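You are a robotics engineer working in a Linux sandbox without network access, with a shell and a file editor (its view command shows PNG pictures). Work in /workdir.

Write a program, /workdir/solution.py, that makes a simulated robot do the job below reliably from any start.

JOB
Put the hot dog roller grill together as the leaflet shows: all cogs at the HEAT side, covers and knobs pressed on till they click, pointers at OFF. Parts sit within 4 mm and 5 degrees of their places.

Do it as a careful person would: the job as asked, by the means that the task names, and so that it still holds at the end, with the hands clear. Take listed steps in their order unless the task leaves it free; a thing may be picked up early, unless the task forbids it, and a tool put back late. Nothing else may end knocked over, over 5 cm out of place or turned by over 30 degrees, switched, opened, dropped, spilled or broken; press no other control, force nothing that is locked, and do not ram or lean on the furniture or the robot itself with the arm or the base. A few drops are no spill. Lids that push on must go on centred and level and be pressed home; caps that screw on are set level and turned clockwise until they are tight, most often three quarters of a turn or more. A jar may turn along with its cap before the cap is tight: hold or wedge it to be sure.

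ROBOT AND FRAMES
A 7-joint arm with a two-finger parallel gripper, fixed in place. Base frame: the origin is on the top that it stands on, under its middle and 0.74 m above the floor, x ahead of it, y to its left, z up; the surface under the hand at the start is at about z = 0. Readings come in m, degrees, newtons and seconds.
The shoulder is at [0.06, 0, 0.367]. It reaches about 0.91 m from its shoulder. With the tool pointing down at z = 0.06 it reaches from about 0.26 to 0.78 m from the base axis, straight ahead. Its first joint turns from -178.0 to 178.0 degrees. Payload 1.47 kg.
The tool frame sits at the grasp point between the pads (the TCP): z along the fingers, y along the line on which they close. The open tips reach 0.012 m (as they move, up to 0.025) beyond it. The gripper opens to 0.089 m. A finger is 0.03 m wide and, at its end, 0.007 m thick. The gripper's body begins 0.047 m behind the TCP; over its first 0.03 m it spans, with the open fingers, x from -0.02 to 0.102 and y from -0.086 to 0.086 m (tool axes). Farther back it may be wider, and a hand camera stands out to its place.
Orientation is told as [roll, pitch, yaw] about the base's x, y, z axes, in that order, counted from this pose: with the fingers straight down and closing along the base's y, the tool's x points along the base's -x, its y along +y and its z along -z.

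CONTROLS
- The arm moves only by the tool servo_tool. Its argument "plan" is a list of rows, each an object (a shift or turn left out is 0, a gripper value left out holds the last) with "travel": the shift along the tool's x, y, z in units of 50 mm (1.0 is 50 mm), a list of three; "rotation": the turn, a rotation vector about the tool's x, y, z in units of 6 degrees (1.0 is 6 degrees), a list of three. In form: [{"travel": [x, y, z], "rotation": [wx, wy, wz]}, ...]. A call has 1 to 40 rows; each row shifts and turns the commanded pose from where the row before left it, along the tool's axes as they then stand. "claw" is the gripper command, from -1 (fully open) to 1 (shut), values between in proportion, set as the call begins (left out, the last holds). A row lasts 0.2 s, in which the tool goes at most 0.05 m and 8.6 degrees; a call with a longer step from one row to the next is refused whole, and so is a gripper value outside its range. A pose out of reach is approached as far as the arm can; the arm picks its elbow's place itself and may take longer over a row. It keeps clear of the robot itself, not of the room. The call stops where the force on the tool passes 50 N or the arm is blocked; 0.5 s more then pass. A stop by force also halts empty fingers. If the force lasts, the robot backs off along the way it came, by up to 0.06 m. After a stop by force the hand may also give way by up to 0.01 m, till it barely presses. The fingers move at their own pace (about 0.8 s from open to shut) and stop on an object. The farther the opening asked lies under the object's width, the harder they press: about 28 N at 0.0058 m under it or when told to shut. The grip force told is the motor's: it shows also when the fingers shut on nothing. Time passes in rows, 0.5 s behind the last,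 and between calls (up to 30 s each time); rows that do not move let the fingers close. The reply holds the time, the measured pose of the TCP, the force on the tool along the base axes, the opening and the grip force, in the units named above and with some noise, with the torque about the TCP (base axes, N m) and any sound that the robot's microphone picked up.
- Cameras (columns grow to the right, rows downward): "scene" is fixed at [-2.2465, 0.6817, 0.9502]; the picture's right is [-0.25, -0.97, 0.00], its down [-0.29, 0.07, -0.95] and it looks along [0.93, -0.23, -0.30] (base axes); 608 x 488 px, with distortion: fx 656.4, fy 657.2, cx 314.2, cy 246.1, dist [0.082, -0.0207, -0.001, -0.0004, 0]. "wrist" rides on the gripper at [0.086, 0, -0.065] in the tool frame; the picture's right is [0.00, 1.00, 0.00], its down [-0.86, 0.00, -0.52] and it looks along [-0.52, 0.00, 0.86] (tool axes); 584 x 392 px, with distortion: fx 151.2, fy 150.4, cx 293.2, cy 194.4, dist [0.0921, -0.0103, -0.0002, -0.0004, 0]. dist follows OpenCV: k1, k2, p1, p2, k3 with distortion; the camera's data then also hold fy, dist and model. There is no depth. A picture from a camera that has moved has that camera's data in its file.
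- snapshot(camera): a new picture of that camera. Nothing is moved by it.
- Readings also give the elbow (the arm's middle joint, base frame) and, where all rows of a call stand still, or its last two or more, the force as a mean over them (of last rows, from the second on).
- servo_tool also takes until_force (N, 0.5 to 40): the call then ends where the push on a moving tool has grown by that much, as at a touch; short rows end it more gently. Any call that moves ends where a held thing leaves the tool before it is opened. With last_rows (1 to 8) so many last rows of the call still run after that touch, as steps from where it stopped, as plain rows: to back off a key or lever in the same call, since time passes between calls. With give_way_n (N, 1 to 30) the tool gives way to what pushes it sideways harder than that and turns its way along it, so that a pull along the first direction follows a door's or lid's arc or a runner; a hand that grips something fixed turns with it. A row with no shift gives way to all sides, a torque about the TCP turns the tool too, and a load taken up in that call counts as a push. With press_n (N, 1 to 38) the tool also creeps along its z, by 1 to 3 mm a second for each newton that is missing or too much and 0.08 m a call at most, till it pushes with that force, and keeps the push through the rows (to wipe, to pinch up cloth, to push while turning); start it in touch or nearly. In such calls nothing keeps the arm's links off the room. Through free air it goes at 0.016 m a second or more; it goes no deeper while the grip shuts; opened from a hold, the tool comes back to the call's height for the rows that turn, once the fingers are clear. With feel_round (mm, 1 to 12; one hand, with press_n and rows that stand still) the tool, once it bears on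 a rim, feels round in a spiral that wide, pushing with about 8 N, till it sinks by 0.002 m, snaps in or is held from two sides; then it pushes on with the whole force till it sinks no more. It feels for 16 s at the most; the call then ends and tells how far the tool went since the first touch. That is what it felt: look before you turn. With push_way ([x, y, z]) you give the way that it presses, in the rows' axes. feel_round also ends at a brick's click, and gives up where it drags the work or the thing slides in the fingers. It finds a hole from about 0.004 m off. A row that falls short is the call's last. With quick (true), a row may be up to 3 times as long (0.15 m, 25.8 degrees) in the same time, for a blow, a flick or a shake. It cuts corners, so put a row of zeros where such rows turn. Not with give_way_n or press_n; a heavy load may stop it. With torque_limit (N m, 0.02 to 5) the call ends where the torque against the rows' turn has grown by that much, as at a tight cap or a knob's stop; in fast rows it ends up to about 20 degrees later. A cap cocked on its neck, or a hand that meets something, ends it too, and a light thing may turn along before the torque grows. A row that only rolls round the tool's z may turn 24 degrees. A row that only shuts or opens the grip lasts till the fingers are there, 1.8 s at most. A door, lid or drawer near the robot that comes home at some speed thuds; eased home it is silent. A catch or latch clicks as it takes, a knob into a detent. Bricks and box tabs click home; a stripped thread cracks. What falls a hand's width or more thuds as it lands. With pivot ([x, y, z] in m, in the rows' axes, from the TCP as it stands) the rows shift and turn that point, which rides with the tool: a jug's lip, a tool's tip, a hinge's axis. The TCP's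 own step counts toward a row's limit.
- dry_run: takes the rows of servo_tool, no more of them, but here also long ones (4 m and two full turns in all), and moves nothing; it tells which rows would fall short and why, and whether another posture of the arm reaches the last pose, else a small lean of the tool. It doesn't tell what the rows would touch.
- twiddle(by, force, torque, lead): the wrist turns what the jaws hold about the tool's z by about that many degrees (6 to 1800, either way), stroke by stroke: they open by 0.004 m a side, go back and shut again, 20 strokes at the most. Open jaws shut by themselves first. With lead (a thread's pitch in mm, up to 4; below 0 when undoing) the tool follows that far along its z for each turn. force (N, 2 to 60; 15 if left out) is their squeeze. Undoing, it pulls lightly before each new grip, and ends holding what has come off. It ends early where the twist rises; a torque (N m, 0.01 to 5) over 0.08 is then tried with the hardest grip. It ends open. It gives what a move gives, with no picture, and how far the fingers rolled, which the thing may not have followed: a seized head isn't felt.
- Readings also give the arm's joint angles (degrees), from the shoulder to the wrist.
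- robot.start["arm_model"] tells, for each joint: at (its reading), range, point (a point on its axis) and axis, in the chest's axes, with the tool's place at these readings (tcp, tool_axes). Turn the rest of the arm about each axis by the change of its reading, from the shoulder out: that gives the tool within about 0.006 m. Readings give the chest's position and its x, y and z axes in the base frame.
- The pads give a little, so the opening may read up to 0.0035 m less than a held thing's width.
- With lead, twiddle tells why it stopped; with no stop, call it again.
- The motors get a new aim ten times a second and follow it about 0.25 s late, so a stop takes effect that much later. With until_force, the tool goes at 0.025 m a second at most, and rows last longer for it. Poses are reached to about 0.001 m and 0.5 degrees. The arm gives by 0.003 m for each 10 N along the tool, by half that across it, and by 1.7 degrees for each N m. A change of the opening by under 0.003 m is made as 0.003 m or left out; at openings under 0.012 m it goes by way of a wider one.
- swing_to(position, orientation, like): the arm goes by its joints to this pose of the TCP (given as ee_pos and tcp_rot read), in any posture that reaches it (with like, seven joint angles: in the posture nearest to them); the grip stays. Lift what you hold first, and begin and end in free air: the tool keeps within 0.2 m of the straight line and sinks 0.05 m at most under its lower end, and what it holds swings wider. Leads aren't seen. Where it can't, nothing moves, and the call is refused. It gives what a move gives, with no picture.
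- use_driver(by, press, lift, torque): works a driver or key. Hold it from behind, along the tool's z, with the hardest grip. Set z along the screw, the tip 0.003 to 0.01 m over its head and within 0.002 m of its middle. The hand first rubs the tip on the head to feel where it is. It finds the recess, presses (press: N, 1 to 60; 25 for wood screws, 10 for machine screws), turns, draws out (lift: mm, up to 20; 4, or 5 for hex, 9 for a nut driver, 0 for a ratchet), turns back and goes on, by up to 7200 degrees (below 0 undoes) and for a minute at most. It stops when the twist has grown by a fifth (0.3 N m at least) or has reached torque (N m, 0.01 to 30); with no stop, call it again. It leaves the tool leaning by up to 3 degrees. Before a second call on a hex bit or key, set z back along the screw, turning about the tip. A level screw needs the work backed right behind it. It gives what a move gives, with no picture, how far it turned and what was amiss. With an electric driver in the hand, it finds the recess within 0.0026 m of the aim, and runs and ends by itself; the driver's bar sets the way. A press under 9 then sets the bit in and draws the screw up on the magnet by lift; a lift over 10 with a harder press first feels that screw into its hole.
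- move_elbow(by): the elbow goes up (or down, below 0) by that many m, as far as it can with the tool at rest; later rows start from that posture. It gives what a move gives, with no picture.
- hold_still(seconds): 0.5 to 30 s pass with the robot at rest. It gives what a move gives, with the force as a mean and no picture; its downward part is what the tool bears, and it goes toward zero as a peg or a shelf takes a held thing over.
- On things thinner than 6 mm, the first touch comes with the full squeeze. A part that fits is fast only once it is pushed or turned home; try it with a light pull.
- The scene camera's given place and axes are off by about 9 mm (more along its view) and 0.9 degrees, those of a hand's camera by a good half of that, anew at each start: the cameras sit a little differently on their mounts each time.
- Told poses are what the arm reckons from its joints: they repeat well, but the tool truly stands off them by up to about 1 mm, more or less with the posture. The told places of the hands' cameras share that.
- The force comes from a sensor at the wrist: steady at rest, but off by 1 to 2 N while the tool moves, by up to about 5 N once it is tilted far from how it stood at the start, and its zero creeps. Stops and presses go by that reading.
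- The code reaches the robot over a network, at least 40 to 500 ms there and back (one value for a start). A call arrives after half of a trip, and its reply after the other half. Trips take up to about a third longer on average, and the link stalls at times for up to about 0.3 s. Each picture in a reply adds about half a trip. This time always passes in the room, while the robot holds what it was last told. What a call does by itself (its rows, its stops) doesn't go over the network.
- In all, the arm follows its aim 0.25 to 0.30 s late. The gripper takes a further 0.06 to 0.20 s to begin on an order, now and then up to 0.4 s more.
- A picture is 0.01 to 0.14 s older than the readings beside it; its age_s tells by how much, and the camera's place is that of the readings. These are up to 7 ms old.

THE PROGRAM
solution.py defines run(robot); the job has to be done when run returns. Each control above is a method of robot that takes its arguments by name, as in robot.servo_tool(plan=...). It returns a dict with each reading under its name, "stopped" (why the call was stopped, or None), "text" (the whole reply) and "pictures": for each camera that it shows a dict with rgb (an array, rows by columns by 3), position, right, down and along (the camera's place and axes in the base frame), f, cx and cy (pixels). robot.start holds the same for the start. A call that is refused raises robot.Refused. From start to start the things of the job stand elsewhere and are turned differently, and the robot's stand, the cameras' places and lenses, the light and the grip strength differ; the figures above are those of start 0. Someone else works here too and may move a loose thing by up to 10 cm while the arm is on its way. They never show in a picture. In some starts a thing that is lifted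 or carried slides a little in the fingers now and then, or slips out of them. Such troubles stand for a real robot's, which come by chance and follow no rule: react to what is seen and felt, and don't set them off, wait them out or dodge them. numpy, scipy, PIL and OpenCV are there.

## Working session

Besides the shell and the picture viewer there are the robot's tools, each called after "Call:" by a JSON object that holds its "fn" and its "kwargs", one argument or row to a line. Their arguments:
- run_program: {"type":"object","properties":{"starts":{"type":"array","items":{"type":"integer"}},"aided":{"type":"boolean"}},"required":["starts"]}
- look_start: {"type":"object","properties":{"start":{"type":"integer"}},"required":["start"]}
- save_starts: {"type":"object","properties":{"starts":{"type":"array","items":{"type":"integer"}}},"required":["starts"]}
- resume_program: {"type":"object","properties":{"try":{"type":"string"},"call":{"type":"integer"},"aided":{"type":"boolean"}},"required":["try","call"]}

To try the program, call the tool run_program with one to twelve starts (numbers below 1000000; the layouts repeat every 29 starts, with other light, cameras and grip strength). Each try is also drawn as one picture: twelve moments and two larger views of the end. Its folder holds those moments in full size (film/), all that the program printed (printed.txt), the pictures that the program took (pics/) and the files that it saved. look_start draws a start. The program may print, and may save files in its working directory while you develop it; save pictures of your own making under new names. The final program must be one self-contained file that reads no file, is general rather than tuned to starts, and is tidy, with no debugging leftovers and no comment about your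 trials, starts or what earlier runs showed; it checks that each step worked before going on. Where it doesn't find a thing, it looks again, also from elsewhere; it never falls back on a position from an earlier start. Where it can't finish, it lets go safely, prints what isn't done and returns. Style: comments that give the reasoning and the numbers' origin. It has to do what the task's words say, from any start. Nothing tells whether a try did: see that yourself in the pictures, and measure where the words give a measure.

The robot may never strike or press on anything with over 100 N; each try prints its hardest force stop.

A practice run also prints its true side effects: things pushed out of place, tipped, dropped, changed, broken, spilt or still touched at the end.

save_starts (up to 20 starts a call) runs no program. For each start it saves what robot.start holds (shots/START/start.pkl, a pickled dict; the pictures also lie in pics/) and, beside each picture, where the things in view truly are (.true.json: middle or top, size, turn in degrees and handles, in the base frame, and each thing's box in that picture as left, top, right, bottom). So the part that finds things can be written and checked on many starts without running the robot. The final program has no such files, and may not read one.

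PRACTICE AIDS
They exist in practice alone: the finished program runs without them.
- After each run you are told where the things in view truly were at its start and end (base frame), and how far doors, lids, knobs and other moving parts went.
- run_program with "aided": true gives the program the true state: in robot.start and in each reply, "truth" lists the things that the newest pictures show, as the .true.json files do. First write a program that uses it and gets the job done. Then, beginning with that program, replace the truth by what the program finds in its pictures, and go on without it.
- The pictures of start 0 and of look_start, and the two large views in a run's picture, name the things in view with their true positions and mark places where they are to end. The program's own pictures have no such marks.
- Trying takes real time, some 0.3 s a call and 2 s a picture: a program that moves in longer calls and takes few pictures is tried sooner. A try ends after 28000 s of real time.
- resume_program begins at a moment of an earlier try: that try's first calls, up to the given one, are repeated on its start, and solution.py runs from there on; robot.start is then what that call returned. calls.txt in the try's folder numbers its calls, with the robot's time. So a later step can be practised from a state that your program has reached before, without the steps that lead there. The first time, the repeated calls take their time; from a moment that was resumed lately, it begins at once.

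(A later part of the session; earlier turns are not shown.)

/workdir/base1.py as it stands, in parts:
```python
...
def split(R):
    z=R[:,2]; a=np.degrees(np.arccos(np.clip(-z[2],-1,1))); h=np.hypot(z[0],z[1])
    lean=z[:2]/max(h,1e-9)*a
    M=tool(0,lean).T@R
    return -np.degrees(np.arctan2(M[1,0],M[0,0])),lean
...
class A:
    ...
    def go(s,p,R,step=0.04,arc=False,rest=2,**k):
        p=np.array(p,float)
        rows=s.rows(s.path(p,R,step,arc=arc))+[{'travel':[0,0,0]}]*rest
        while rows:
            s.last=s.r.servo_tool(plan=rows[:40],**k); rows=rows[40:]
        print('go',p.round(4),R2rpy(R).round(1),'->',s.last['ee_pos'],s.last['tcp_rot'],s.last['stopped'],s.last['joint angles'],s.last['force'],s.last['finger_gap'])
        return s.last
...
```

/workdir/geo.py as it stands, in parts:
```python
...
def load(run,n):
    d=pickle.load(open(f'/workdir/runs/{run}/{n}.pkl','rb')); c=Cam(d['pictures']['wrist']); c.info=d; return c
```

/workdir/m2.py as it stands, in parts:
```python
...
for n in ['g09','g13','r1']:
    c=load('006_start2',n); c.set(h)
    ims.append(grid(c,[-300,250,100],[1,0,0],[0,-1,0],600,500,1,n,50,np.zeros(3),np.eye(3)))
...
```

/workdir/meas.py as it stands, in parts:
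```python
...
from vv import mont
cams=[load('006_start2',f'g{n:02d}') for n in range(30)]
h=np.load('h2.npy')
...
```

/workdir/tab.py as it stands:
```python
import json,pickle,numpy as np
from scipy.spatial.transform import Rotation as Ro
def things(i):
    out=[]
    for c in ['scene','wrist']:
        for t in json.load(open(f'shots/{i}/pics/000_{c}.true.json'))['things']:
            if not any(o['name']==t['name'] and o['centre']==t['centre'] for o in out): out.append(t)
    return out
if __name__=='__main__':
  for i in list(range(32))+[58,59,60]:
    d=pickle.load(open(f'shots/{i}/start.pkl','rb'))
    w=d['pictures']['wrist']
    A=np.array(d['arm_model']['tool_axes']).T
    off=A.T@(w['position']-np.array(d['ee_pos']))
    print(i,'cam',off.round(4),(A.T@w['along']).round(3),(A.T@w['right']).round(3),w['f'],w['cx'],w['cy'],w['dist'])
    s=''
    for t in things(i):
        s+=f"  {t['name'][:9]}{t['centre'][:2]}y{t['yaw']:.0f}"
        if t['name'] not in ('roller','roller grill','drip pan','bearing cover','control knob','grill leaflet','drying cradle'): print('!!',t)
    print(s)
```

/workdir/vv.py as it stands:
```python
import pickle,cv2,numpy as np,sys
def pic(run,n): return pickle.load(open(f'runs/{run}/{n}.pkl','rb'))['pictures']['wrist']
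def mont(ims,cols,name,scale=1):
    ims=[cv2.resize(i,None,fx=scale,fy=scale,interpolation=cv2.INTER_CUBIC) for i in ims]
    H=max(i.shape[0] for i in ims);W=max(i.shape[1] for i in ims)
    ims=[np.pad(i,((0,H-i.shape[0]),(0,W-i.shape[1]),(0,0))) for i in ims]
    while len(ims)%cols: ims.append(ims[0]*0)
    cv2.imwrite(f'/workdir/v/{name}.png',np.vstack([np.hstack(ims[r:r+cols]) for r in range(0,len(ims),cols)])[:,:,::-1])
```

View /workdir/v/a.png

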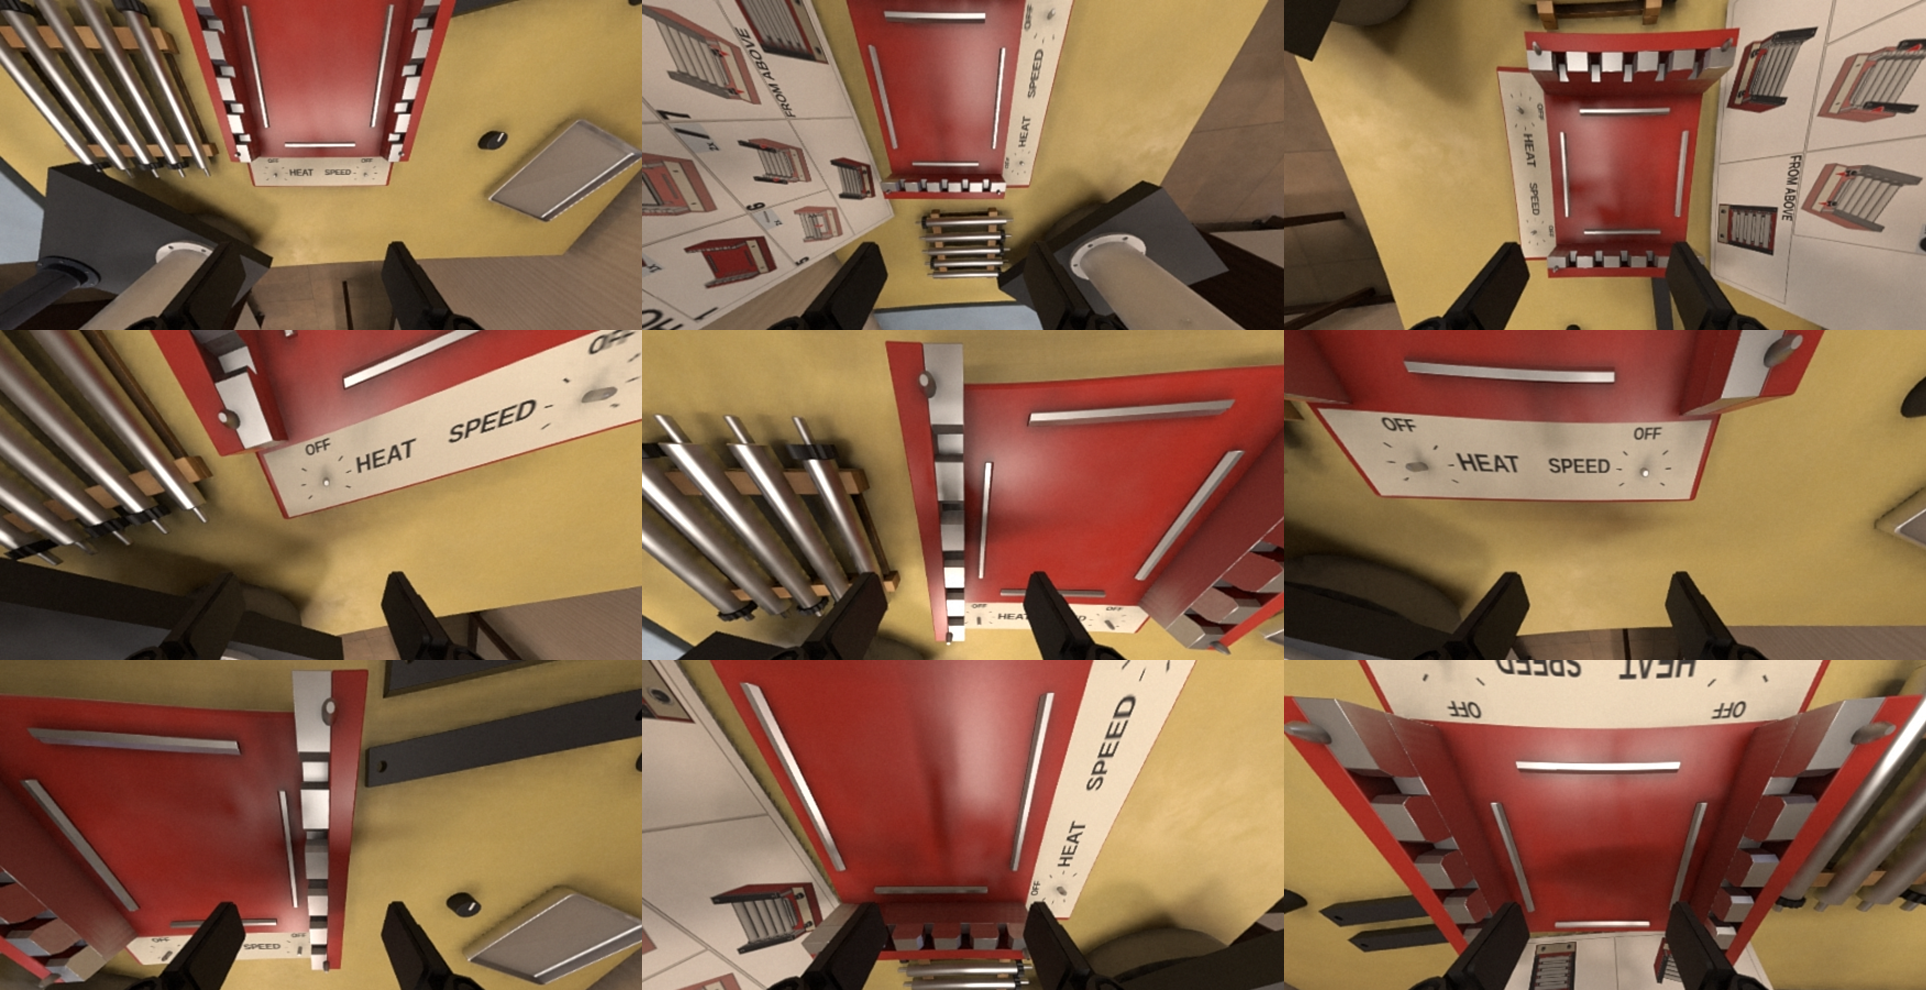

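```bash
cd /workdir; df -h . | tail -1; du -sh runs; cat > t1.py <<'E'
from tab import *
SH=np.array([0.06,0])
def w(a): return (a+180)%360-180
for i in range(29):
    d=pickle.load(open(f'shots/{i}/start.pkl','rb'))
    T=things(i); g=[t for t in T if t['name']=='roller grill'][0]
    def rp(t):
        v=np.array(t['centre'][:2])-SH; return np.hypot(*v),np.degrees(np.arctan2(v[1],v[0]))
    s=f"{i:2d} ee{np.round(d['ee_pos'],2).tolist()} y{d['tcp_rot'][2]:.0f} G r{rp(g)[0]:.2f} az{rp(g)[1]:.0f} rel{w(g['yaw']+90-rp(g)[1]):.0f}"
    for n,k,o in (('drip pan','P',0),('bearing cover','C',90),('control knob','K',0)):
        for t in T:
            if t['name']==n:
                r,a=rp(t); s+=f" {k}{r:.2f}/{a:.0f}"
                if k=='C': s+=f"/{(t['yaw']+90-a+90)%180-90:.0f}"
    R=[rp(t)+(t['yaw'],) for t in T if t['name']=='roller']
    if R: s+=f" R{min(r[0] for r in R):.2f}-{max(r[0] for r in R):.2f}/{min(r[1] for r in R):.0f}..{max(r[1] for r in R):.0f}/{(R[0][2]-R[0][1]+90)%180-90:.0f}"
    print(s)
E
python3 t1.py; cat runs/008_start12/pics/$(ls runs/008_start12/pics | grep json | grep -v true | sed -n 5p)
```

```text
/dev/vda        252G  1.6G   80G   2% /
116M	runs
 0 ee[0.44, 0.14, 0.3] y-0 G r0.35 az5 rel43 P0.50/-30 C0.69/-14/0 C0.78/-6/-46 K0.65/-29 K0.64/-36 R0.31-0.39/42..71/-38
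 1 ee[0.14, -0.42, 0.33] y0 G r0.30 az-46 rel50 P0.50/-78 C0.59/-59/-34 C0.65/-55/-41 K0.70/-78 K0.77/-65 R0.19-0.30/0..39/-53
 2 ee[0.46, 0.08, 0.28] y0 G r0.39 az-3 rel43 P0.74/-38 C0.66/-12/-31 C0.71/-9/-35 K0.62/-29 K0.78/-20 R0.28-0.32/33..69/-26
 3 ee[0.34, -0.37, 0.36] y0 G r0.34 az-53 rel49 P0.56/-81 C0.60/-63/-33 C0.76/-52/-22 K0.72/-82 K0.76/-76 R0.20-0.26/-10..37/-41
 4 ee[0.46, -0.06, 0.33] y0 G r0.25 az27 rel-32 P0.22/-46 C0.38/-32/-57 C0.52/-25/-41 K0.37/-65 K0.48/-54 R0.40-0.59/61..63/-86
 5 ee[0.3, -0.3, 0.33] y0 G r0.27 az-21 rel24 P0.40/-58 C0.50/-48/-40 C0.59/-44/-25 K0.42/-90 K0.58/-62 R0.26-0.37/37..65/-49
 6 ee[0.43, -0.16, 0.31] y-0 G r0.23 az6 rel0 P0.27/-73 C0.36/-44/-72 C0.51/-39/-28 K0.42/-73 K0.55/-57 R0.33-0.47/42..60/-58
 7 ee[0.09, -0.51, 0.37] y-0 G r0.35 az-47 rel47 P0.57/-83 C0.63/-65/-22 C0.79/-51/-79 K0.65/-71 K0.71/-74 R0.20-0.25/-4..44/-15
 8 ee[0.45, 0.09, 0.34] y0 G r0.30 az-36 rel34 P0.46/-75 C0.52/-60/-18 C0.66/-49/28 K0.61/-76 R0.27-0.31/11..48/-27
 9 ee[0.47, 0.07, 0.37] y-0 G r0.24 az-31 rel31 P0.44/-82 C0.48/-55/-15 C0.64/-52/-25 K0.63/-75 K0.70/-65 R0.21-0.35/20..48/-59
10 ee[0.45, -0.09, 0.32] y0 G r0.36 az4 rel45 P0.48/-39 C0.64/-12/-26 C0.79/-7/-76 K0.62/-24 K0.69/-27 R0.27-0.34/38..72/-38
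11 ee[0.5, -0.18, 0.29] y0 G r0.40 az1 rel-42 P0.20/-42 C0.35/-46/-90 C0.41/-44/84 K0.32/-88 K0.46/-69 R0.56-0.74/18..24/-75
12 ee[0.29, 0.26, 0.29] y0 G r0.25 az28 rel-29 P0.19/-44 C0.34/-25/-82 C0.54/-27/30 K0.37/-53 R0.38-0.54/59..72/-64
13 ee[0.45, 0.11, 0.28] y-0 G r0.29 az28 rel-32 P0.22/-50 C0.41/-28/-48 C0.51/-22/-55 K0.36/-66 K0.39/-56 R0.37-0.54/65..76/-69
14 ee[0.45, 0.12, 0.3] y0 G r0.34 az45 rel-43 P0.16/-12 C0.34/-15/-68 C0.40/-11/-82 K0.25/-41 R0.50-0.65/66..78/-59
15 ee[0.41, 0.03, 0.34] y0 G r0.35 az40 rel-40 P0.19/-15 C0.33/-8/-81 C0.47/-22/-73 K0.26/-59 K0.39/-33 R0.53-0.65/63..77/-47
16 ee[0.02, 0.44, 0.31] y0 G r0.34 az49 rel-53 P0.16/4 C0.30/-11/-87 C0.35/-2/-88 K0.27/-36 R0.52-0.71/73..75/84
17 ee[0.28, 0.39, 0.29] y0 G r0.26 az7 rel-11 P0.28/-65 C0.45/-41/-56 C0.48/-33/-57 K0.31/-93 K0.47/-63 R0.28-0.45/53..67/-70
18 ee[0.45, 0.23, 0.29] y0 G r0.32 az41 rel-44 P0.19/-25 C0.34/-10/-86 C0.44/-13/-81 K0.30/-66 K0.32/-53 R0.47-0.66/72..72/89
19 ee[0.17, 0.4, 0.35] y-0 G r0.28 az24 rel-24 P0.28/-41 C0.40/-28/-64 C0.48/-25/-65 K0.27/-77 K0.39/-54 R0.36-0.53/61..73/-66
20 ee[0.4, 0.26, 0.38] y0 G r0.29 az4 rel48 P0.51/-19 C0.59/-8/-37 C0.70/-6/-47 K0.71/-33 K0.70/-24 R0.30-0.37/56..86/-38
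21 ee[0.46, -0.08, 0.29] y0 G r0.36 az-53 rel57 P0.55/-78 C0.65/-61/-16 C0.81/-54/-4 K0.68/-81 R0.19-0.27/-17..27/-44
22 ee[0.28, -0.39, 0.27] y0 G r0.30 az-33 rel35 P0.43/-89 C0.54/-58/-45 C0.71/-47/-55 K0.62/-71 K0.55/-72 R0.26-0.44/3..45/-57
23 ee[0.46, 0.11, 0.3] y-0 G r0.36 az7 rel33 P0.50/-26 C0.64/-12/-32 C0.79/-7/37 K0.64/-34 K0.66/-22 R0.30-0.38/44..72/-40
24 ee[0.31, -0.19, 0.34] y0 G r0.33 az5 rel-51 P0.52/-25 C0.62/-14/-27 C0.76/-4/-37 K0.64/-34 K0.69/-27 R0.28-0.31/44..80/-25
25 ee[0.44, -0.13, 0.31] y0 G r0.33 az3 rel44 P0.57/-27 C0.61/-12/-25 C0.77/-2/-40 K0.71/-32 K0.78/-22 R0.25-0.36/46..75/-52
26 ee[0.43, 0.05, 0.35] y0 G r0.29 az-41 rel47 P0.47/-82 C0.58/-62/-27 C0.60/-52/-64 K0.67/-81 K0.76/-63 R0.27-0.41/14..37/-55
27 ee[0.23, -0.32, 0.28] y0 G r0.30 az-43 rel41 P0.48/-70 C0.57/-59/-33 C0.58/-53/-37 K0.50/-90 K0.70/-69 R0.19-0.33/8..36/-62
28 ee[0.34, -0.28, 0.37] y0 G r0.34 az-50 rel49 P0.58/-75 C0.64/-62/-28 C0.67/-58/-32 K0.67/-97 K0.79/-70 R0.21-0.24/-20..28/-27
{"position": [-0.1861, 0.8425, 0.7051], "right": [-0.8929, -0.4502, 0.0], "down": [-0.2847, 0.5648, -0.7745], "along": [0.3487, -0.6916, -0.6325], "f": 544.2, "cx": 314.2, "cy": 246.1, "fy": 544.9, "dist": [0.082, -0.0207, -0.001, -0.0004, 0], "model": "radial", "age_s": 0.016}
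```

```bash
mkdir -p /workdir/src; cd /workdir; cat > src/a_geom.py <<'E'
import itertools

import cv2
import numpy as np
from scipy.ndimage import gaussian_filter1d, map_coordinates
from scipy.spatial.transform import Rotation

MM = 0.001


# ---------------------------------------------------------------- frames

def frame(x=0.0, y=0.0, z=0.0, yaw=0.0):
    """A 4 x 4 pose: a shift (m) and a turn about z (degrees)."""
    return nudge([x, y, z, 0, 0, np.radians(yaw)])


def nudge(v):
    """A 4 x 4 pose from a shift (m) and a rotation vector (rad)."""
    T = np.eye(4)
    T[:3, :3] = Rotation.from_rotvec(v[3:]).as_matrix()
    T[:3, 3] = v[:3]
    return T


def tilt(about_x=0.0, about_y=0.0):
    return nudge([0, 0, 0, np.radians(about_x), np.radians(about_y), 0])


def apply(T, points):
    return np.asarray(points, float) @ T[:3, :3].T + T[:3, 3]


inv = np.linalg.inv


def wrap(degrees):
    return (degrees + 180) % 360 - 180


def heading(v):
    return np.degrees(np.arctan2(v[1], v[0]))


def apart(A, B):
    """Distance (m) and angle (degrees) between two poses."""
    turn = Rotation.from_matrix(A[:3, :3].T @ B[:3, :3]).magnitude()
    return np.linalg.norm(A[:3, 3] - B[:3, 3]), np.degrees(turn)


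def box(xs, ys, zs):
    """Lower and upper corner (m) of a box whose ranges are given in mm."""
    return np.sort(np.array([xs, ys, zs], float).T, axis=0) * MM


def corners(b):
    return np.array(list(itertools.product(*b.T)))


def ring(radius, z, x=0.0, y=0.0, n=32):
    """Corners (m) of a level circle given in mm, counter-clockwise from above."""
    a = np.arange(n) * 2 * np.pi / n
    return np.c_[x + radius * np.cos(a), y + radius * np.sin(a), np.full(n, z)] * MM


def crosses(start, ends, b):
    """Which lines from start to ends pass through the box b."""
    d = ends - start
    d = np.where(np.abs(d) < 1e-9, 1e-9, d)
    t0, t1 = (b[0] - start) / d, (b[1] - start) / d
    enter, leave = np.minimum(t0, t1).max(-1), np.maximum(t0, t1).min(-1)
    return (enter < leave) & (enter < 1) & (leave > 0)
E
cat > src/b_view.py <<'E'


# ---------------------------------------------------------------- pictures

def hand_boxes(gap):
    """Boxes (tool frame) that hold all of the hand that the wrist camera can see."""
    half = gap / 2 / MM
    parts = [box((-40, 30), (-90, 90), (-200, -40))]
    for s in (-1, 1):
        parts.append(box((-18, 18), (s * (half - 1.5), s * (half + 15)), (-45, 28)))
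        parts.append(box((-15, 15), (s * (half - 1.5), s * (half + 45)), (-60, -12)))
    return parts


class View:
    """A wrist picture with its lens, and the hand's state when it was taken."""

    def __init__(self, picture, tool, gap, mount):
        self.rgb = picture['rgb'].astype(np.float32)
        axes = np.array([picture['right'], picture['down'], picture['along']], float).T
        self.told = np.eye(4)
        self.told[:3, :3] = Rotation.from_matrix(axes).as_matrix()
        self.told[:3, 3] = picture['position']
        self.focal = np.array([picture['f'], picture['fy']])
        self.centre = np.array([picture['cx'], picture['cy']])
        self.dist = picture['dist']
        self.tool, self.gap = tool, gap
        self.mount = mount      # the mount's error; all views share this one array
        r, g, b = self.rgb.transpose(2, 0, 1)
        # Red paint is dark in green; black plastic is dark in red; steel and black
        # have none of the warmth of the table or the paint.
        self.channels = {'green': g, 'red': r, 'warmth': r - b}

    @property
    def eye(self):
        return self.told @ self.mount

    def lens(self, q):
        """Pixels of points in the camera's frame; far off the picture if out of view."""
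        depth = np.maximum(q[..., 2], 1e-4)
        x, y = q[..., 0] / depth, q[..., 1] / depth
        r2 = x * x + y * y
        k1, k2, p1, p2 = self.dist[:4]
        g = 1 + k1 * r2 + k2 * r2 * r2
        uv = np.stack([x * g + 2 * p1 * x * y + p2 * (r2 + 2 * x * x),
                       y * g + p1 * (r2 + 2 * y * y) + 2 * p2 * x * y], -1)
        return np.where(r2[..., None] < 5, uv * self.focal + self.centre, -1000.0)

    def pixels(self, points):
        return self.lens(apply(inv(self.eye), points))

    def sees(self, points, screens=(), margin=3):
        """Which points are in the picture and behind neither the hand nor a (pose, box)."""
        uv = self.pixels(points)
        size = np.array(self.rgb.shape[1::-1])
        seen = ((uv > margin) & (uv < size - 1 - margin)).all(-1)
        for T, b in [(self.tool, b) for b in hand_boxes(self.gap)] + list(screens):
            back = inv(T)
            seen &= ~crosses(apply(back, self.eye[:3, 3]), apply(back, points), b)
        return seen


def outline(points, to_camera):
    """The silhouette of a convex solid, as edges with the solid on their dark side."""
    q = apply(to_camera, points)
    flat = (q[:, :2] / np.maximum(q[:, 2:], 1e-3)).astype(np.float32)
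    return loop(points[cv2.convexHull(flat, clockwise=True, returnPoints=False)[:, 0]])


def loop(points):
    return np.stack([points, np.roll(points, -1, 0)], 1)


def edge_points(edges, spacing):
    """Evenly spread points on edges (n x 2 x 3), and the edges' directions there."""
    along = edges[:, 1] - edges[:, 0]
    length = np.linalg.norm(along, axis=1)
    ends = np.cumsum(length)
    s = np.arange(spacing / 2, ends[-1], spacing)
    i = np.searchsorted(ends, s)
    way = along[i] / length[i, None]
    return edges[i, 1] - way * (ends[i] - s)[:, None], way


def find_edges(view, channel, uv, normal, reach):
    """For each pixel the offset along its normal to the next step from dark to light."""
    s = np.arange(-reach - 2, reach + 2.01, 0.5)
    side = normal[:, ::-1] * [1, -1]
    at = (uv[:, None, None] + s[:, None, None] * normal[:, None, None]
          + np.array([-1, 0, 1])[:, None] * side[:, None, None])
    profile = map_coordinates(view.channels[channel], [at[..., 1], at[..., 0]],
                              order=1, mode='nearest').mean(-1)
    slope = 2 * gaussian_filter1d(profile, 1.3, axis=1, order=1, mode='nearest')
    peak = (slope >= np.roll(slope, 1, 1)) & (slope > np.roll(slope, -1, 1)) & (abs(s) <= reach)
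    merit = np.where(peak, np.sqrt(np.maximum(slope, 0)) * np.exp(-(s / reach) ** 2), 0)
    k = np.clip(merit.argmax(1), 1, len(s) - 2)
    rows = np.arange(len(k))
    a, b, c = slope[rows, k - 1], slope[rows, k], slope[rows, k + 1]
    offset = s[k] + 0.25 * (a - c) / np.minimum(a - 2 * b + c, -1e-6)
    # Grain makes slopes of about 2 levels a pixel; from 15 on an edge counts in full.
    weight = np.clip((b - 3) / 12, 0, 1) * (merit.max(1) > 0)
    return np.where(weight > 0, offset, 0), weight


def measure(view, model, pose, reach, screens):
    """Edge offsets (px) of a model in a view, their weights, and their derivatives
    by a nudge of the thing (6) and of the camera's mount (6)."""
    M = inv(view.eye) @ pose
    out = [np.zeros((0, 14))]
    for channel, edges, spacing in model(M):
        P, way = edge_points(edges, spacing)
        keep = view.sees(apply(pose, P), screens)
        if not keep.any():
            continue
        P, way = P[keep], way[keep]
        Q = apply(M, P)
        uv = view.lens(Q)
        D = np.stack([view.lens(Q + e) - uv for e in 1e-5 * np.eye(3)], -1) / 1e-5
        along = np.einsum('nij,nj->ni', D, way @ M[:3, :3].T)
        normal = along[:, ::-1] * [-1, 1] / np.linalg.norm(along, axis=1)[:, None]
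        offset, weight = find_edges(view, channel, uv, normal, reach)
        J = np.einsum('ni,nij->nj', normal, D)
        own = J @ M[:3, :3]
        out.append(np.c_[offset, weight, own, np.cross(P, own), -J, -np.cross(Q, J)])
    return np.vstack(out)
E
cat > lib.py <<'E'
import glob,pickle,sys,os
for _f in sorted(glob.glob('/workdir/src/[a-y]_*.py')): exec(compile(open(_f).read(),_f,'exec'))
from vv import mont
def toolpose(r):
    T=np.eye(4); T[:3,:3]=Rotation.from_euler('xyz',r['tcp_rot'],degrees=True).as_matrix()@np.diag([-1.,1,-1]); T[:3,3]=r['ee_pos']; return T
def oldview(run,n,mount):
    d=pickle.load(open(f'/workdir/runs/{run}/{n}.pkl','rb'))
    v=View(d['pictures']['wrist'],toolpose(d['last']),d['last']['finger_gap'],mount); v.info=d; return v
def draw(v,model,pose,screens=(),S=3,reach=2,im=None):
    if im is None: im=cv2.resize(v.rgb,None,fx=S,fy=S,interpolation=cv2.INTER_CUBIC).clip(0,255).astype(np.uint8)
    M=inv(v.eye)@pose
    for ch,e,sp in model(M):
        P,way=edge_points(e,sp); W=apply(pose,P); k=v.sees(W,screens)
        if not k.any(): continue
        uv=v.pixels(W[k]); al=v.pixels(apply(pose,P+way*1e-4)[k])-uv; n=al[:,::-1]*[-1,1]/np.linalg.norm(al,axis=1)[:,None]
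        o,w=find_edges(v,ch,uv,n,reach)
        for u,oo,ww in zip(uv,o,w):
            c=(0,0,255) if ww<0.15 else ((0,255,0) if abs(oo)<0.7 else (255,0,255))
            cv2.circle(im,tuple(((u+.5)*S*8-4).astype(int)),8,c,-1,cv2.LINE_AA,3)
    return im
def ortho(v,T,O,ex,ey,w,h,res,step=10,lab=''):
    O=np.array(O,float); ex=np.array(ex,float); ey=np.array(ey,float)
    a=(np.arange(int(w/res))+.5)*res; b=(np.arange(int(h/res))+.5)*res
    u=v.pixels(apply(T,(O+a[None,:,None]*ex+b[:,None,None]*ey)*MM)).astype(np.float32)
    im=cv2.remap(v.rgb,u[...,0],u[...,1],cv2.INTER_CUBIC).clip(0,255).astype(np.uint8); ov=im.copy()
    a0=O@np.abs(ex); b0=O@np.abs(ey); sa=ex.sum(); sb=ey.sum()
    for t in range(-300,300,step):
        x=int((t-a0)*sa/res); y=int((t-b0)*sb/res)
        for I in (im,ov):
            if 0<=x<im.shape[1]: cv2.putText(I,str(t),(x+1,10),0,0.33,(0,255,255))
            if 0<=y<im.shape[0]: cv2.putText(I,str(t),(0,y-1),0,0.33,(0,255,255))
        if 0<=x<im.shape[1]: cv2.line(ov,(x,0),(x,9999),(0,255,255),1)
        if 0<=y<im.shape[0]: cv2.line(ov,(0,y),(9999,y),(0,255,255),1)
    im=cv2.addWeighted(im,0.75,ov,0.25,0); cv2.putText(im,lab,(30,28),0,0.5,(255,255,0))
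    return im
E
cat > t2.py <<'E'
from lib import *
from scipy.optimize import least_squares
mount=nudge(np.load('h2.npy'))
V=[oldview('006_start2',f'g{n:02d}',mount) for n in range(30)]
V=[v for v in V]
G=frame(0.45,-0.018,0,-49.75)@frame(0.0005)
# edges: dark on the left seen from above
names='xp yf yr zp xb yb1 yb2 zb xw zw xs yw1 yw2 bias'.split()
d=dict(xp=130,yf=-131,yr=-77,zp=50.8,xb=135,yb1=-134,yb2=134,zb=50,xw=135,zw=100,xs=120,yw1=-74,yw2=134,bias=0)
def groups(d,eye):
    g={}
    def add(n,a,b,mirror=False,cond=lambda s:True):
        if cond(1): g.setdefault(n,[]).append([a,b])
        if mirror and cond(-1): g.setdefault(n+'L',[]).append([[-b[0],b[1],b[2]],[-a[0],a[1],a[2]]])
    add('prear',(-100,d['yr'],d['zp']),(100,d['yr'],d['zp']))
    add('pfront',(127,d['yf'],d['zp']),(-127,d['yf'],d['zp']))
    add('pside',(d['xp'],-80,d['zp']),(d['xp'],-128,d['zp']),True)
    add('bfront',(-130,d['yb1'],d['zb']),(130,d['yb1'],d['zb']),False,lambda s:eye[1]>-0.125)
    add('bside',(d['xb'],-130,d['zb']),(d['xb'],-80,d['zb']),True,lambda s:s*eye[0]<0.125)
    add('brear',(100,d['yb2'],d['zb']),(-100,d['yb2'],d['zb']),False,lambda s:eye[1]<0.125)
    add('wout',(d['xw'],-70,d['zw']),(d['xw'],130,d['zw']),True,lambda s:s*eye[0]<0.125)
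    for y in (-24,12,48,84): add('wsteel',(d['xs'],y+9,d['zw']),(d['xs'],y-9,d['zw']),True)
    add('wrear',(133,d['yw2'],d['zw']),(122,d['yw2'],d['zw']),True,lambda s:eye[1]<0.125)
    return {k:np.array(e,float)*MM for k,e in g.items()}
WALLS=[box((s*105,s*134),(-73,133),(0,99)) for s in (-1,1)]
def model_of(d,only=None):
    return lambda M:[('green',e,0.003) for k,e in groups(d,inv(M)[:3,3]).items() if only in (None,k)]
for it,reach in enumerate([3,2,2,1.5,1.5]):
    scr=[(G,b) for b in WALLS]
    rows=[];tags=[]
    for i,v in enumerate(V):
        M=inv(v.eye)@G; eye=inv(M)[:3,3]
        for k,e in groups(d,eye).items():
            m=measure(v,model_of(d,k),G,reach,scr)
            if not len(m): continue
            ex=np.zeros((len(m),len(names)))
            for j,n in enumerate(names[:-1]):
                d2=dict(d); d2[n]+=1
                ex[:,j]=m[:,2:5]@(groups(d2,eye)[k]-e)[0,0]
            ex[:,-1]=1; m[:,0]-=d['bias']
            rows.append(np.c_[m,ex]); tags+=[(i,k)]*len(m)
    m=np.vstack(rows); A=m[:,[2,3,7]+list(range(8,m.shape[1]))]; r=m[:,0]; x=np.zeros(A.shape[1])
    pr=np.zeros(A.shape[1]); pr[9+names.index('yb2')]=1e6
    for _ in range(6):
        w=m[:,1]/(1+((r-A@x)/0.4)**2); x=np.linalg.solve(A.T@(A*w[:,None])+np.diag(pr),A.T@(w*r))
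    G=G@nudge([x[0],x[1],0,0,0,x[2]]); mount[:]=mount@nudge(x[3:9])
    for j,n in enumerate(names): d[n]+=x[9+j]
    e=r-A@x
    print(len(r),np.sqrt((w*e*e).sum()/w.sum()).round(3),G[:2,3].round(4),heading(G[:,0]).round(2),(mount[:3,3]*1000).round(2),Rotation.from_matrix(mount[:3,:3]).as_rotvec(degrees=True).round(2),{k:round(float(t),2) for k,t in d.items()})
T=np.array([t[1] for t in tags]); I=np.array([t[0] for t in tags])
for k in np.unique(T): s=T==k; print(k,s.sum(),m[s,1].mean().round(2),np.median(e[s]).round(2),np.median(abs(e[s])).round(2))
for i in range(30):
    s=I==i; B=m[s][:,[2,3,4,7]]; print(i,s.sum(),(np.linalg.solve(B.T@(B*w[s,None])+np.eye(4)*1e-3,B.T@(w[s]*e[s]))*[1e3,1e3,1e3,57.3]).round(2),end=' | ')
mont([draw(V[i],model_of(d),G,scr,S=2)[:600] for i in (5,11,14,20)],2,'a',0.8)
pickle.dump((G,mount),open('cal2.pkl','wb'))
E
python3 t2.py
```

```text
Traceback (most recent call last):
  File "/workdir/t2.py", line 45, in <module>
    w=m[:,1]/(1+((r-A@x)/0.4)**2); x=np.linalg.solve(A.T@(A*w[:,None])+np.diag(pr),A.T@(w*r))
                                     ~~~~~~~~~~~~~~~^^^^^^^^^^^^^^^^^^^^^^^^^^^^^^^^^^^^^^^^^
numpy.linalg.LinAlgError: Singular matrix
```

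View /workdir/v/a.png

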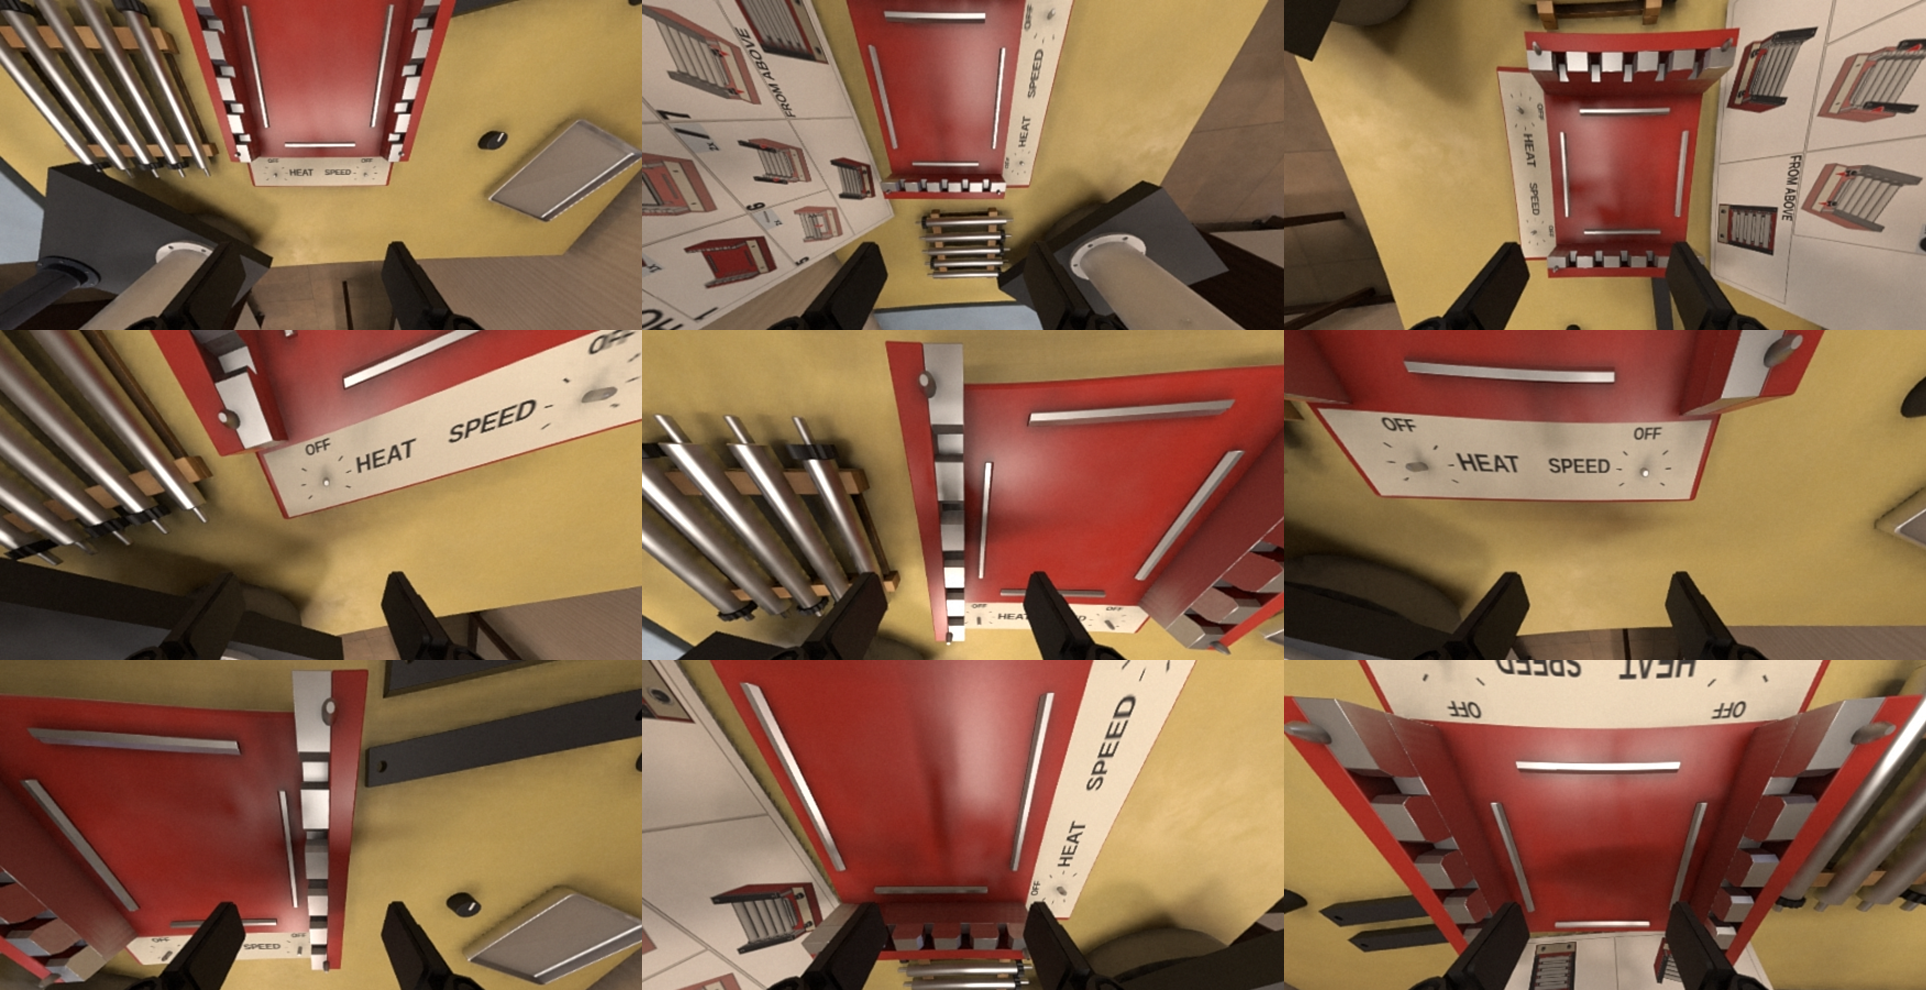

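```bash
cd /workdir; sed -i "s/pr=np.zeros(A.shape\[1\]); /pr=np.full(A.shape[1],1e-3); /" t2.py; python3 t2.py
```

```text
9429 0.231 [ 0.4496 -0.0186] -49.76 [5.57 7.4  3.02] [ 0.1   0.21 -0.04] {'xp': 128.11, 'yf': -130.06, 'yr': -76.16, 'zp': 50.42, 'xb': 134.26, 'yb1': -133.08, 'yb2': 134.0, 'zb': 48.71, 'xw': 134.6, 'zw': 100.19, 'xs': 120.42, 'yw1': -74.0, 'yw2': 134.53, 'bias': -0.1}
9462 0.229 [ 0.4496 -0.0186] -49.76 [5.59 7.4  3.02] [ 0.1   0.21 -0.04] {'xp': 128.08, 'yf': -130.07, 'yr': -76.17, 'zp': 50.44, 'xb': 134.29, 'yb1': -133.11, 'yb2': 134.0, 'zb': 48.65, 'xw': 134.59, 'zw': 100.21, 'xs': 120.4, 'yw1': -74.0, 'yw2': 134.5, 'bias': -0.09}
9462 0.229 [ 0.4496 -0.0186] -49.76 [5.59 7.4  3.02] [ 0.1   0.21 -0.04] {'xp': 128.08, 'yf': -130.07, 'yr': -76.17, 'zp': 50.44, 'xb': 134.29, 'yb1': -133.11, 'yb2': 134.0, 'zb': 48.65, 'xw': 134.59, 'zw': 100.21, 'xs': 120.4, 'yw1': -74.0, 'yw2': 134.5, 'bias': -0.09}
9462 0.228 [ 0.4496 -0.0186] -49.76 [5.59 7.4  3.02] [ 0.1   0.21 -0.04] {'xp': 128.08, 'yf': -130.07, 'yr': -76.17, 'zp': 50.44, 'xb': 134.29, 'yb1': -133.11, 'yb2': 134.0, 'zb': 48.64, 'xw': 134.59, 'zw': 100.2, 'xs': 120.41, 'yw1': -74.0, 'yw2': 134.5, 'bias': -0.09}
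9462 0.228 [ 0.4496 -0.0186] -49.76 [5.59 7.4  3.02] [ 0.1   0.21 -0.04] {'xp': 128.08, 'yf': -130.07, 'yr': -76.17, 'zp': 50.44, 'xb': 134.29, 'yb1': -133.11, 'yb2': 134.0, 'zb': 48.64, 'xw': 134.59, 'zw': 100.2, 'xs': 120.41, 'yw1': -74.0, 'yw2': 134.5, 'bias': -0.09}
bfront 1664 0.45 0.15 0.29
brear 1091 0.96 -0.01 0.21
bside 222 1.0 0.02 0.18
bsideL 219 1.0 0.06 0.17
pfront 1887 0.98 0.04 0.2
prear 1707 0.99 -0.03 0.13
pside 220 1.0 0.01 0.14
psideL 213 1.0 -0.01 0.18
wout 808 0.85 0.03 0.1
woutL 781 0.73 0.03 0.18
wrear 32 0.71 0.1 0.23
wrearL 25 1.0 -0.08 0.18
wsteel 305 0.98 -0.07 0.19
wsteelL 288 0.99 0.04 0.17
0 430 [ 0.03  0.27  0.11 -0.  ] | 1 444 [-0.11  0.12 -0.05  0.02] | 2 403 [ 0.23  0.29 -0.17 -0.08] | 3 450 [0.03 0.29 0.1  0.03] | 4 400 [ 0.   -0.26 -0.31  0.05] | 5 448 [ 0.09 -0.15 -0.12 -0.03] | 6 272 [ 0.16  0.07 -0.01  0.05] | 7 315 [-0.08  0.16  0.09  0.  ] | 8 280 [-0.09 -0.02 -0.13 -0.05] | 9 271 [-0.15 -0.03 -0.24  0.03] | 10 299 [ 0.05  0.15  0.2  -0.01] | 11 259 [-0.02  0.07  0.36  0.01] | 12 259 [ 0.14  0.2   0.27 -0.08] | 13 310 [-0.2  -0.17 -0.13  0.06] | 14 309 [-0.1  -0.11  0.01  0.01] | 15 249 [-0.11 -0.   -0.07  0.02] | 16 294 [-0.01  0.43  0.32 -0.03] | 17 261 [-0.02 -0.12  0.06  0.02] | 18 250 [-0.06  0.07  0.17  0.03] | 19 288 [ 0.27 -0.13  0.19 -0.  ] | 20 297 [-0.4  -0.4  -0.42 -0.06] | 21 289 [ 0.01  0.05 -0.27 -0.06] | 22 295 [-0.08  0.16 -0.13  0.01] | 23 284 [-0.    0.04 -0.01  0.01] | 24 282 [-0.27  0.18  0.32  0.03] | 25 259 [-0.08  0.09 -0.11 -0.03] | 26 275 [-0.01 -0.05 -0.12  0.01] | 27 316 [ 0.01 -0.13 -0.15  0.02] | 28 336 [ 0.12 -0.09 -0.03 -0.01] | 29 338 [-0.04  0.1   0.1  -0.01] | 
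```

```bash
cd /workdir; cat > t3.py <<'E'
from lib import *
G,mount=pickle.load(open('cal2.pkl','rb'))
V=[oldview('006_start2',f'g{n:02d}',mount) for n in range(30)]
ims=[]
# shafts: vertical planes through the shafts
for i,x in ((14,-85),(13,85),(15,-85),(9,85)):
    ims.append(ortho(V[i],G,[x-17,-106,75],[1,0,0],[0,0,-1],34,34,0.08,5,f'{i} xz') if 0 else ortho(V[i],G,[x,-123,76],[0,1,0],[0,0,-1],34,34,0.08,5,f'{i} yz'))
for i,x,z in ((9,-85,62),(14,85,62),(28,-85,62),(29,85,62)):
    ims.append(ortho(V[i],G,[x-17,-89,z],[1,0,0],[0,-1,0],34,34,0.08,5,f'{i} z{z}'))
for i,x,y in ((11,-120,122),(17,120,122),(9,-120,-62),(16,120,-62)):
    ims.append(ortho(V[i],G,[x-17,y+17,109],[1,0,0],[0,-1,0],34,34,0.08,5,f'{i} z109'))
mont(ims,4,'a')
E
python3 t3.py
```

```text
(no output)
```

View /workdir/v/a.png

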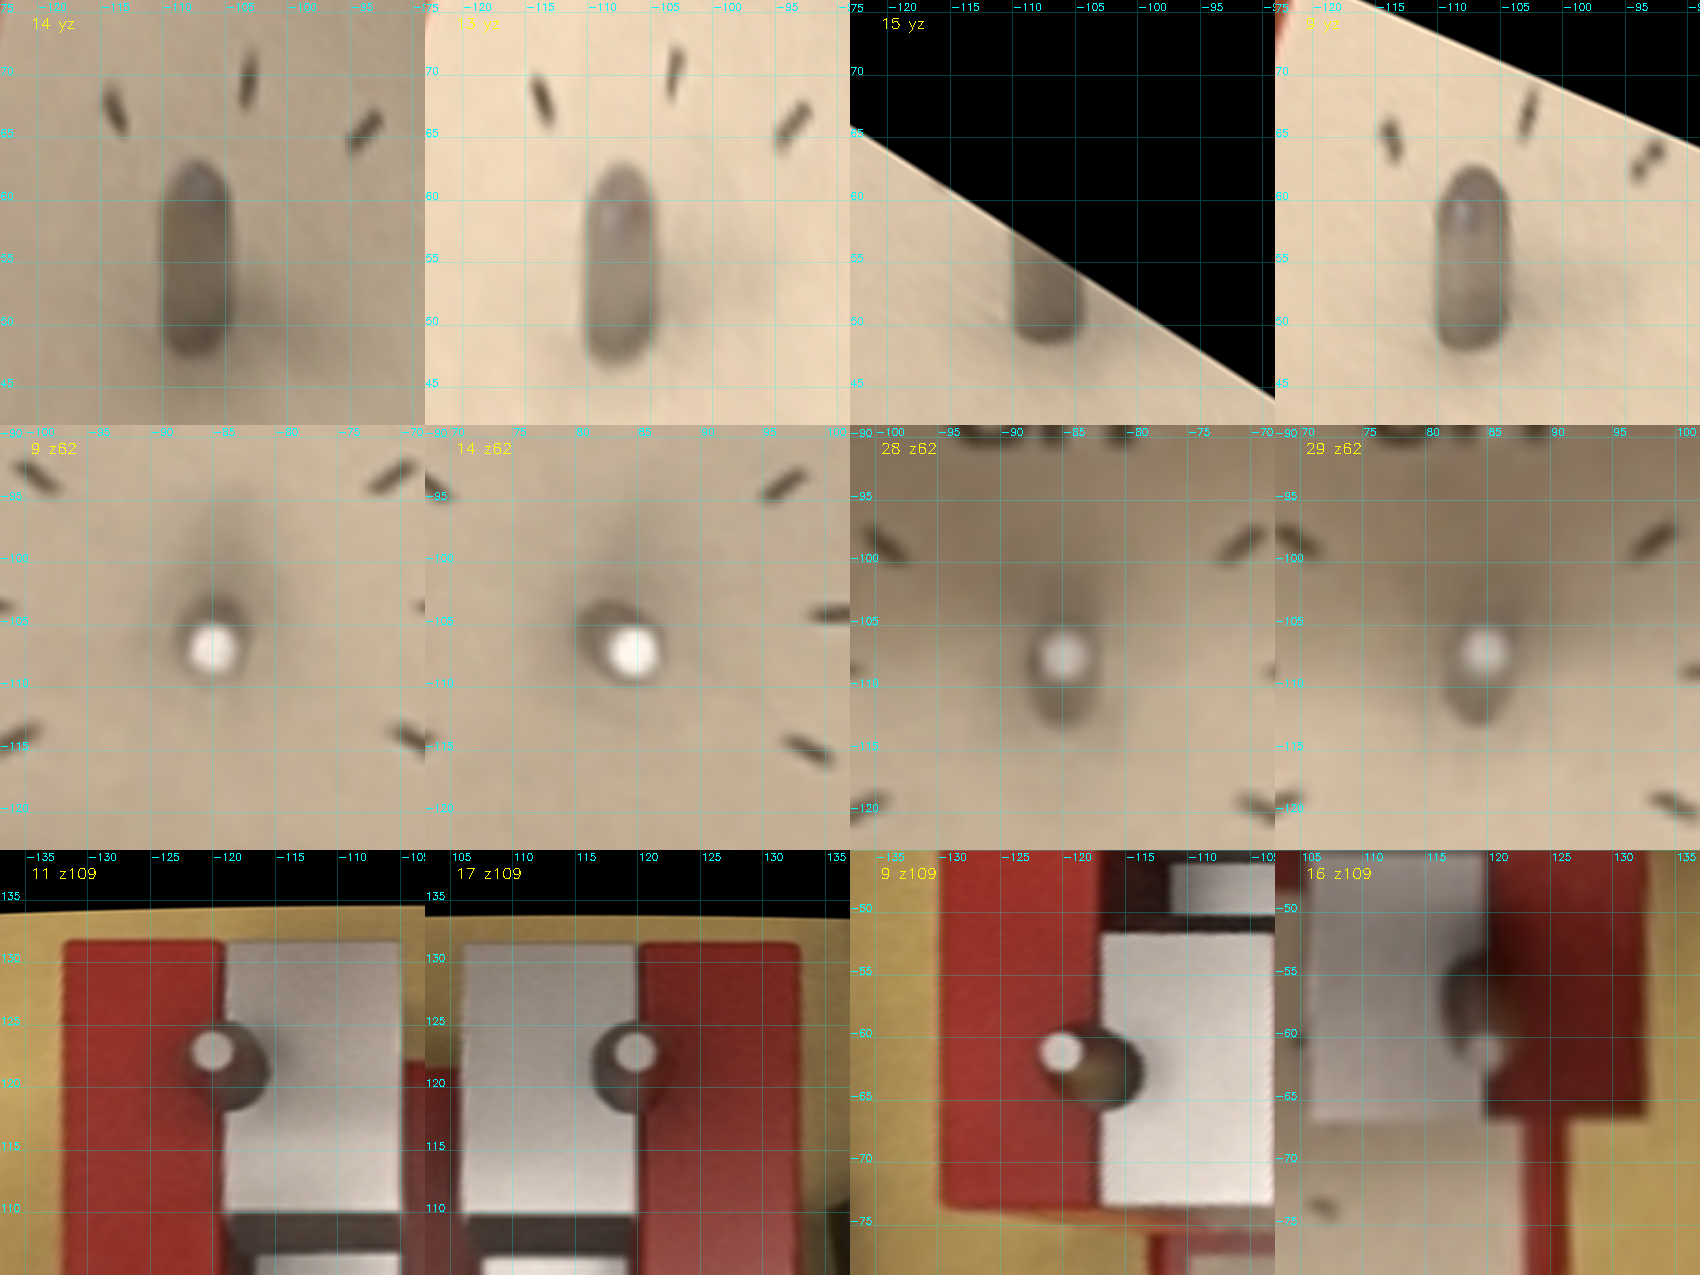

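```bash
cd /workdir; cat > t3.py <<'E'
from lib import *
G,mount=pickle.load(open('cal2.pkl','rb')); G=G@frame(0,0.0008)
pickle.dump((G,mount),open('cal2b.pkl','wb'))
V=[oldview('006_start2',f'g{n:02d}',mount) for n in range(30)]
ims=[]
# guide ends seen nearly end-on give their profile
for i,x,y in ((10,-85,85),(13,-85,-25),(18,85,85),(14,85,-25)):
    ims.append(ortho(V[i],G,[x-15,y+15,50],[1,0,0],[0,-1,0],30,30,0.08,5,f'{i} z50'))
for i,x,y in ((12,-55,115),(24,55,115),(13,-55,-55),(14,55,-55)):
    ims.append(ortho(V[i],G,[x-15,y+15,50],[1,0,0],[0,-1,0],30,30,0.08,5,f'{i} z50'))
for i,x,y in ((18,-55,115),(12,55,115),(14,-55,-55),(13,55,-55)):
    ims.append(ortho(V[i],G,[x,y-15,70],[0,1,0],[0,0,-1],30,30,0.08,5,f'{i} x{x}'))
mont(ims,4,'a')
E
python3 t3.py
```

```text
(no output)
```

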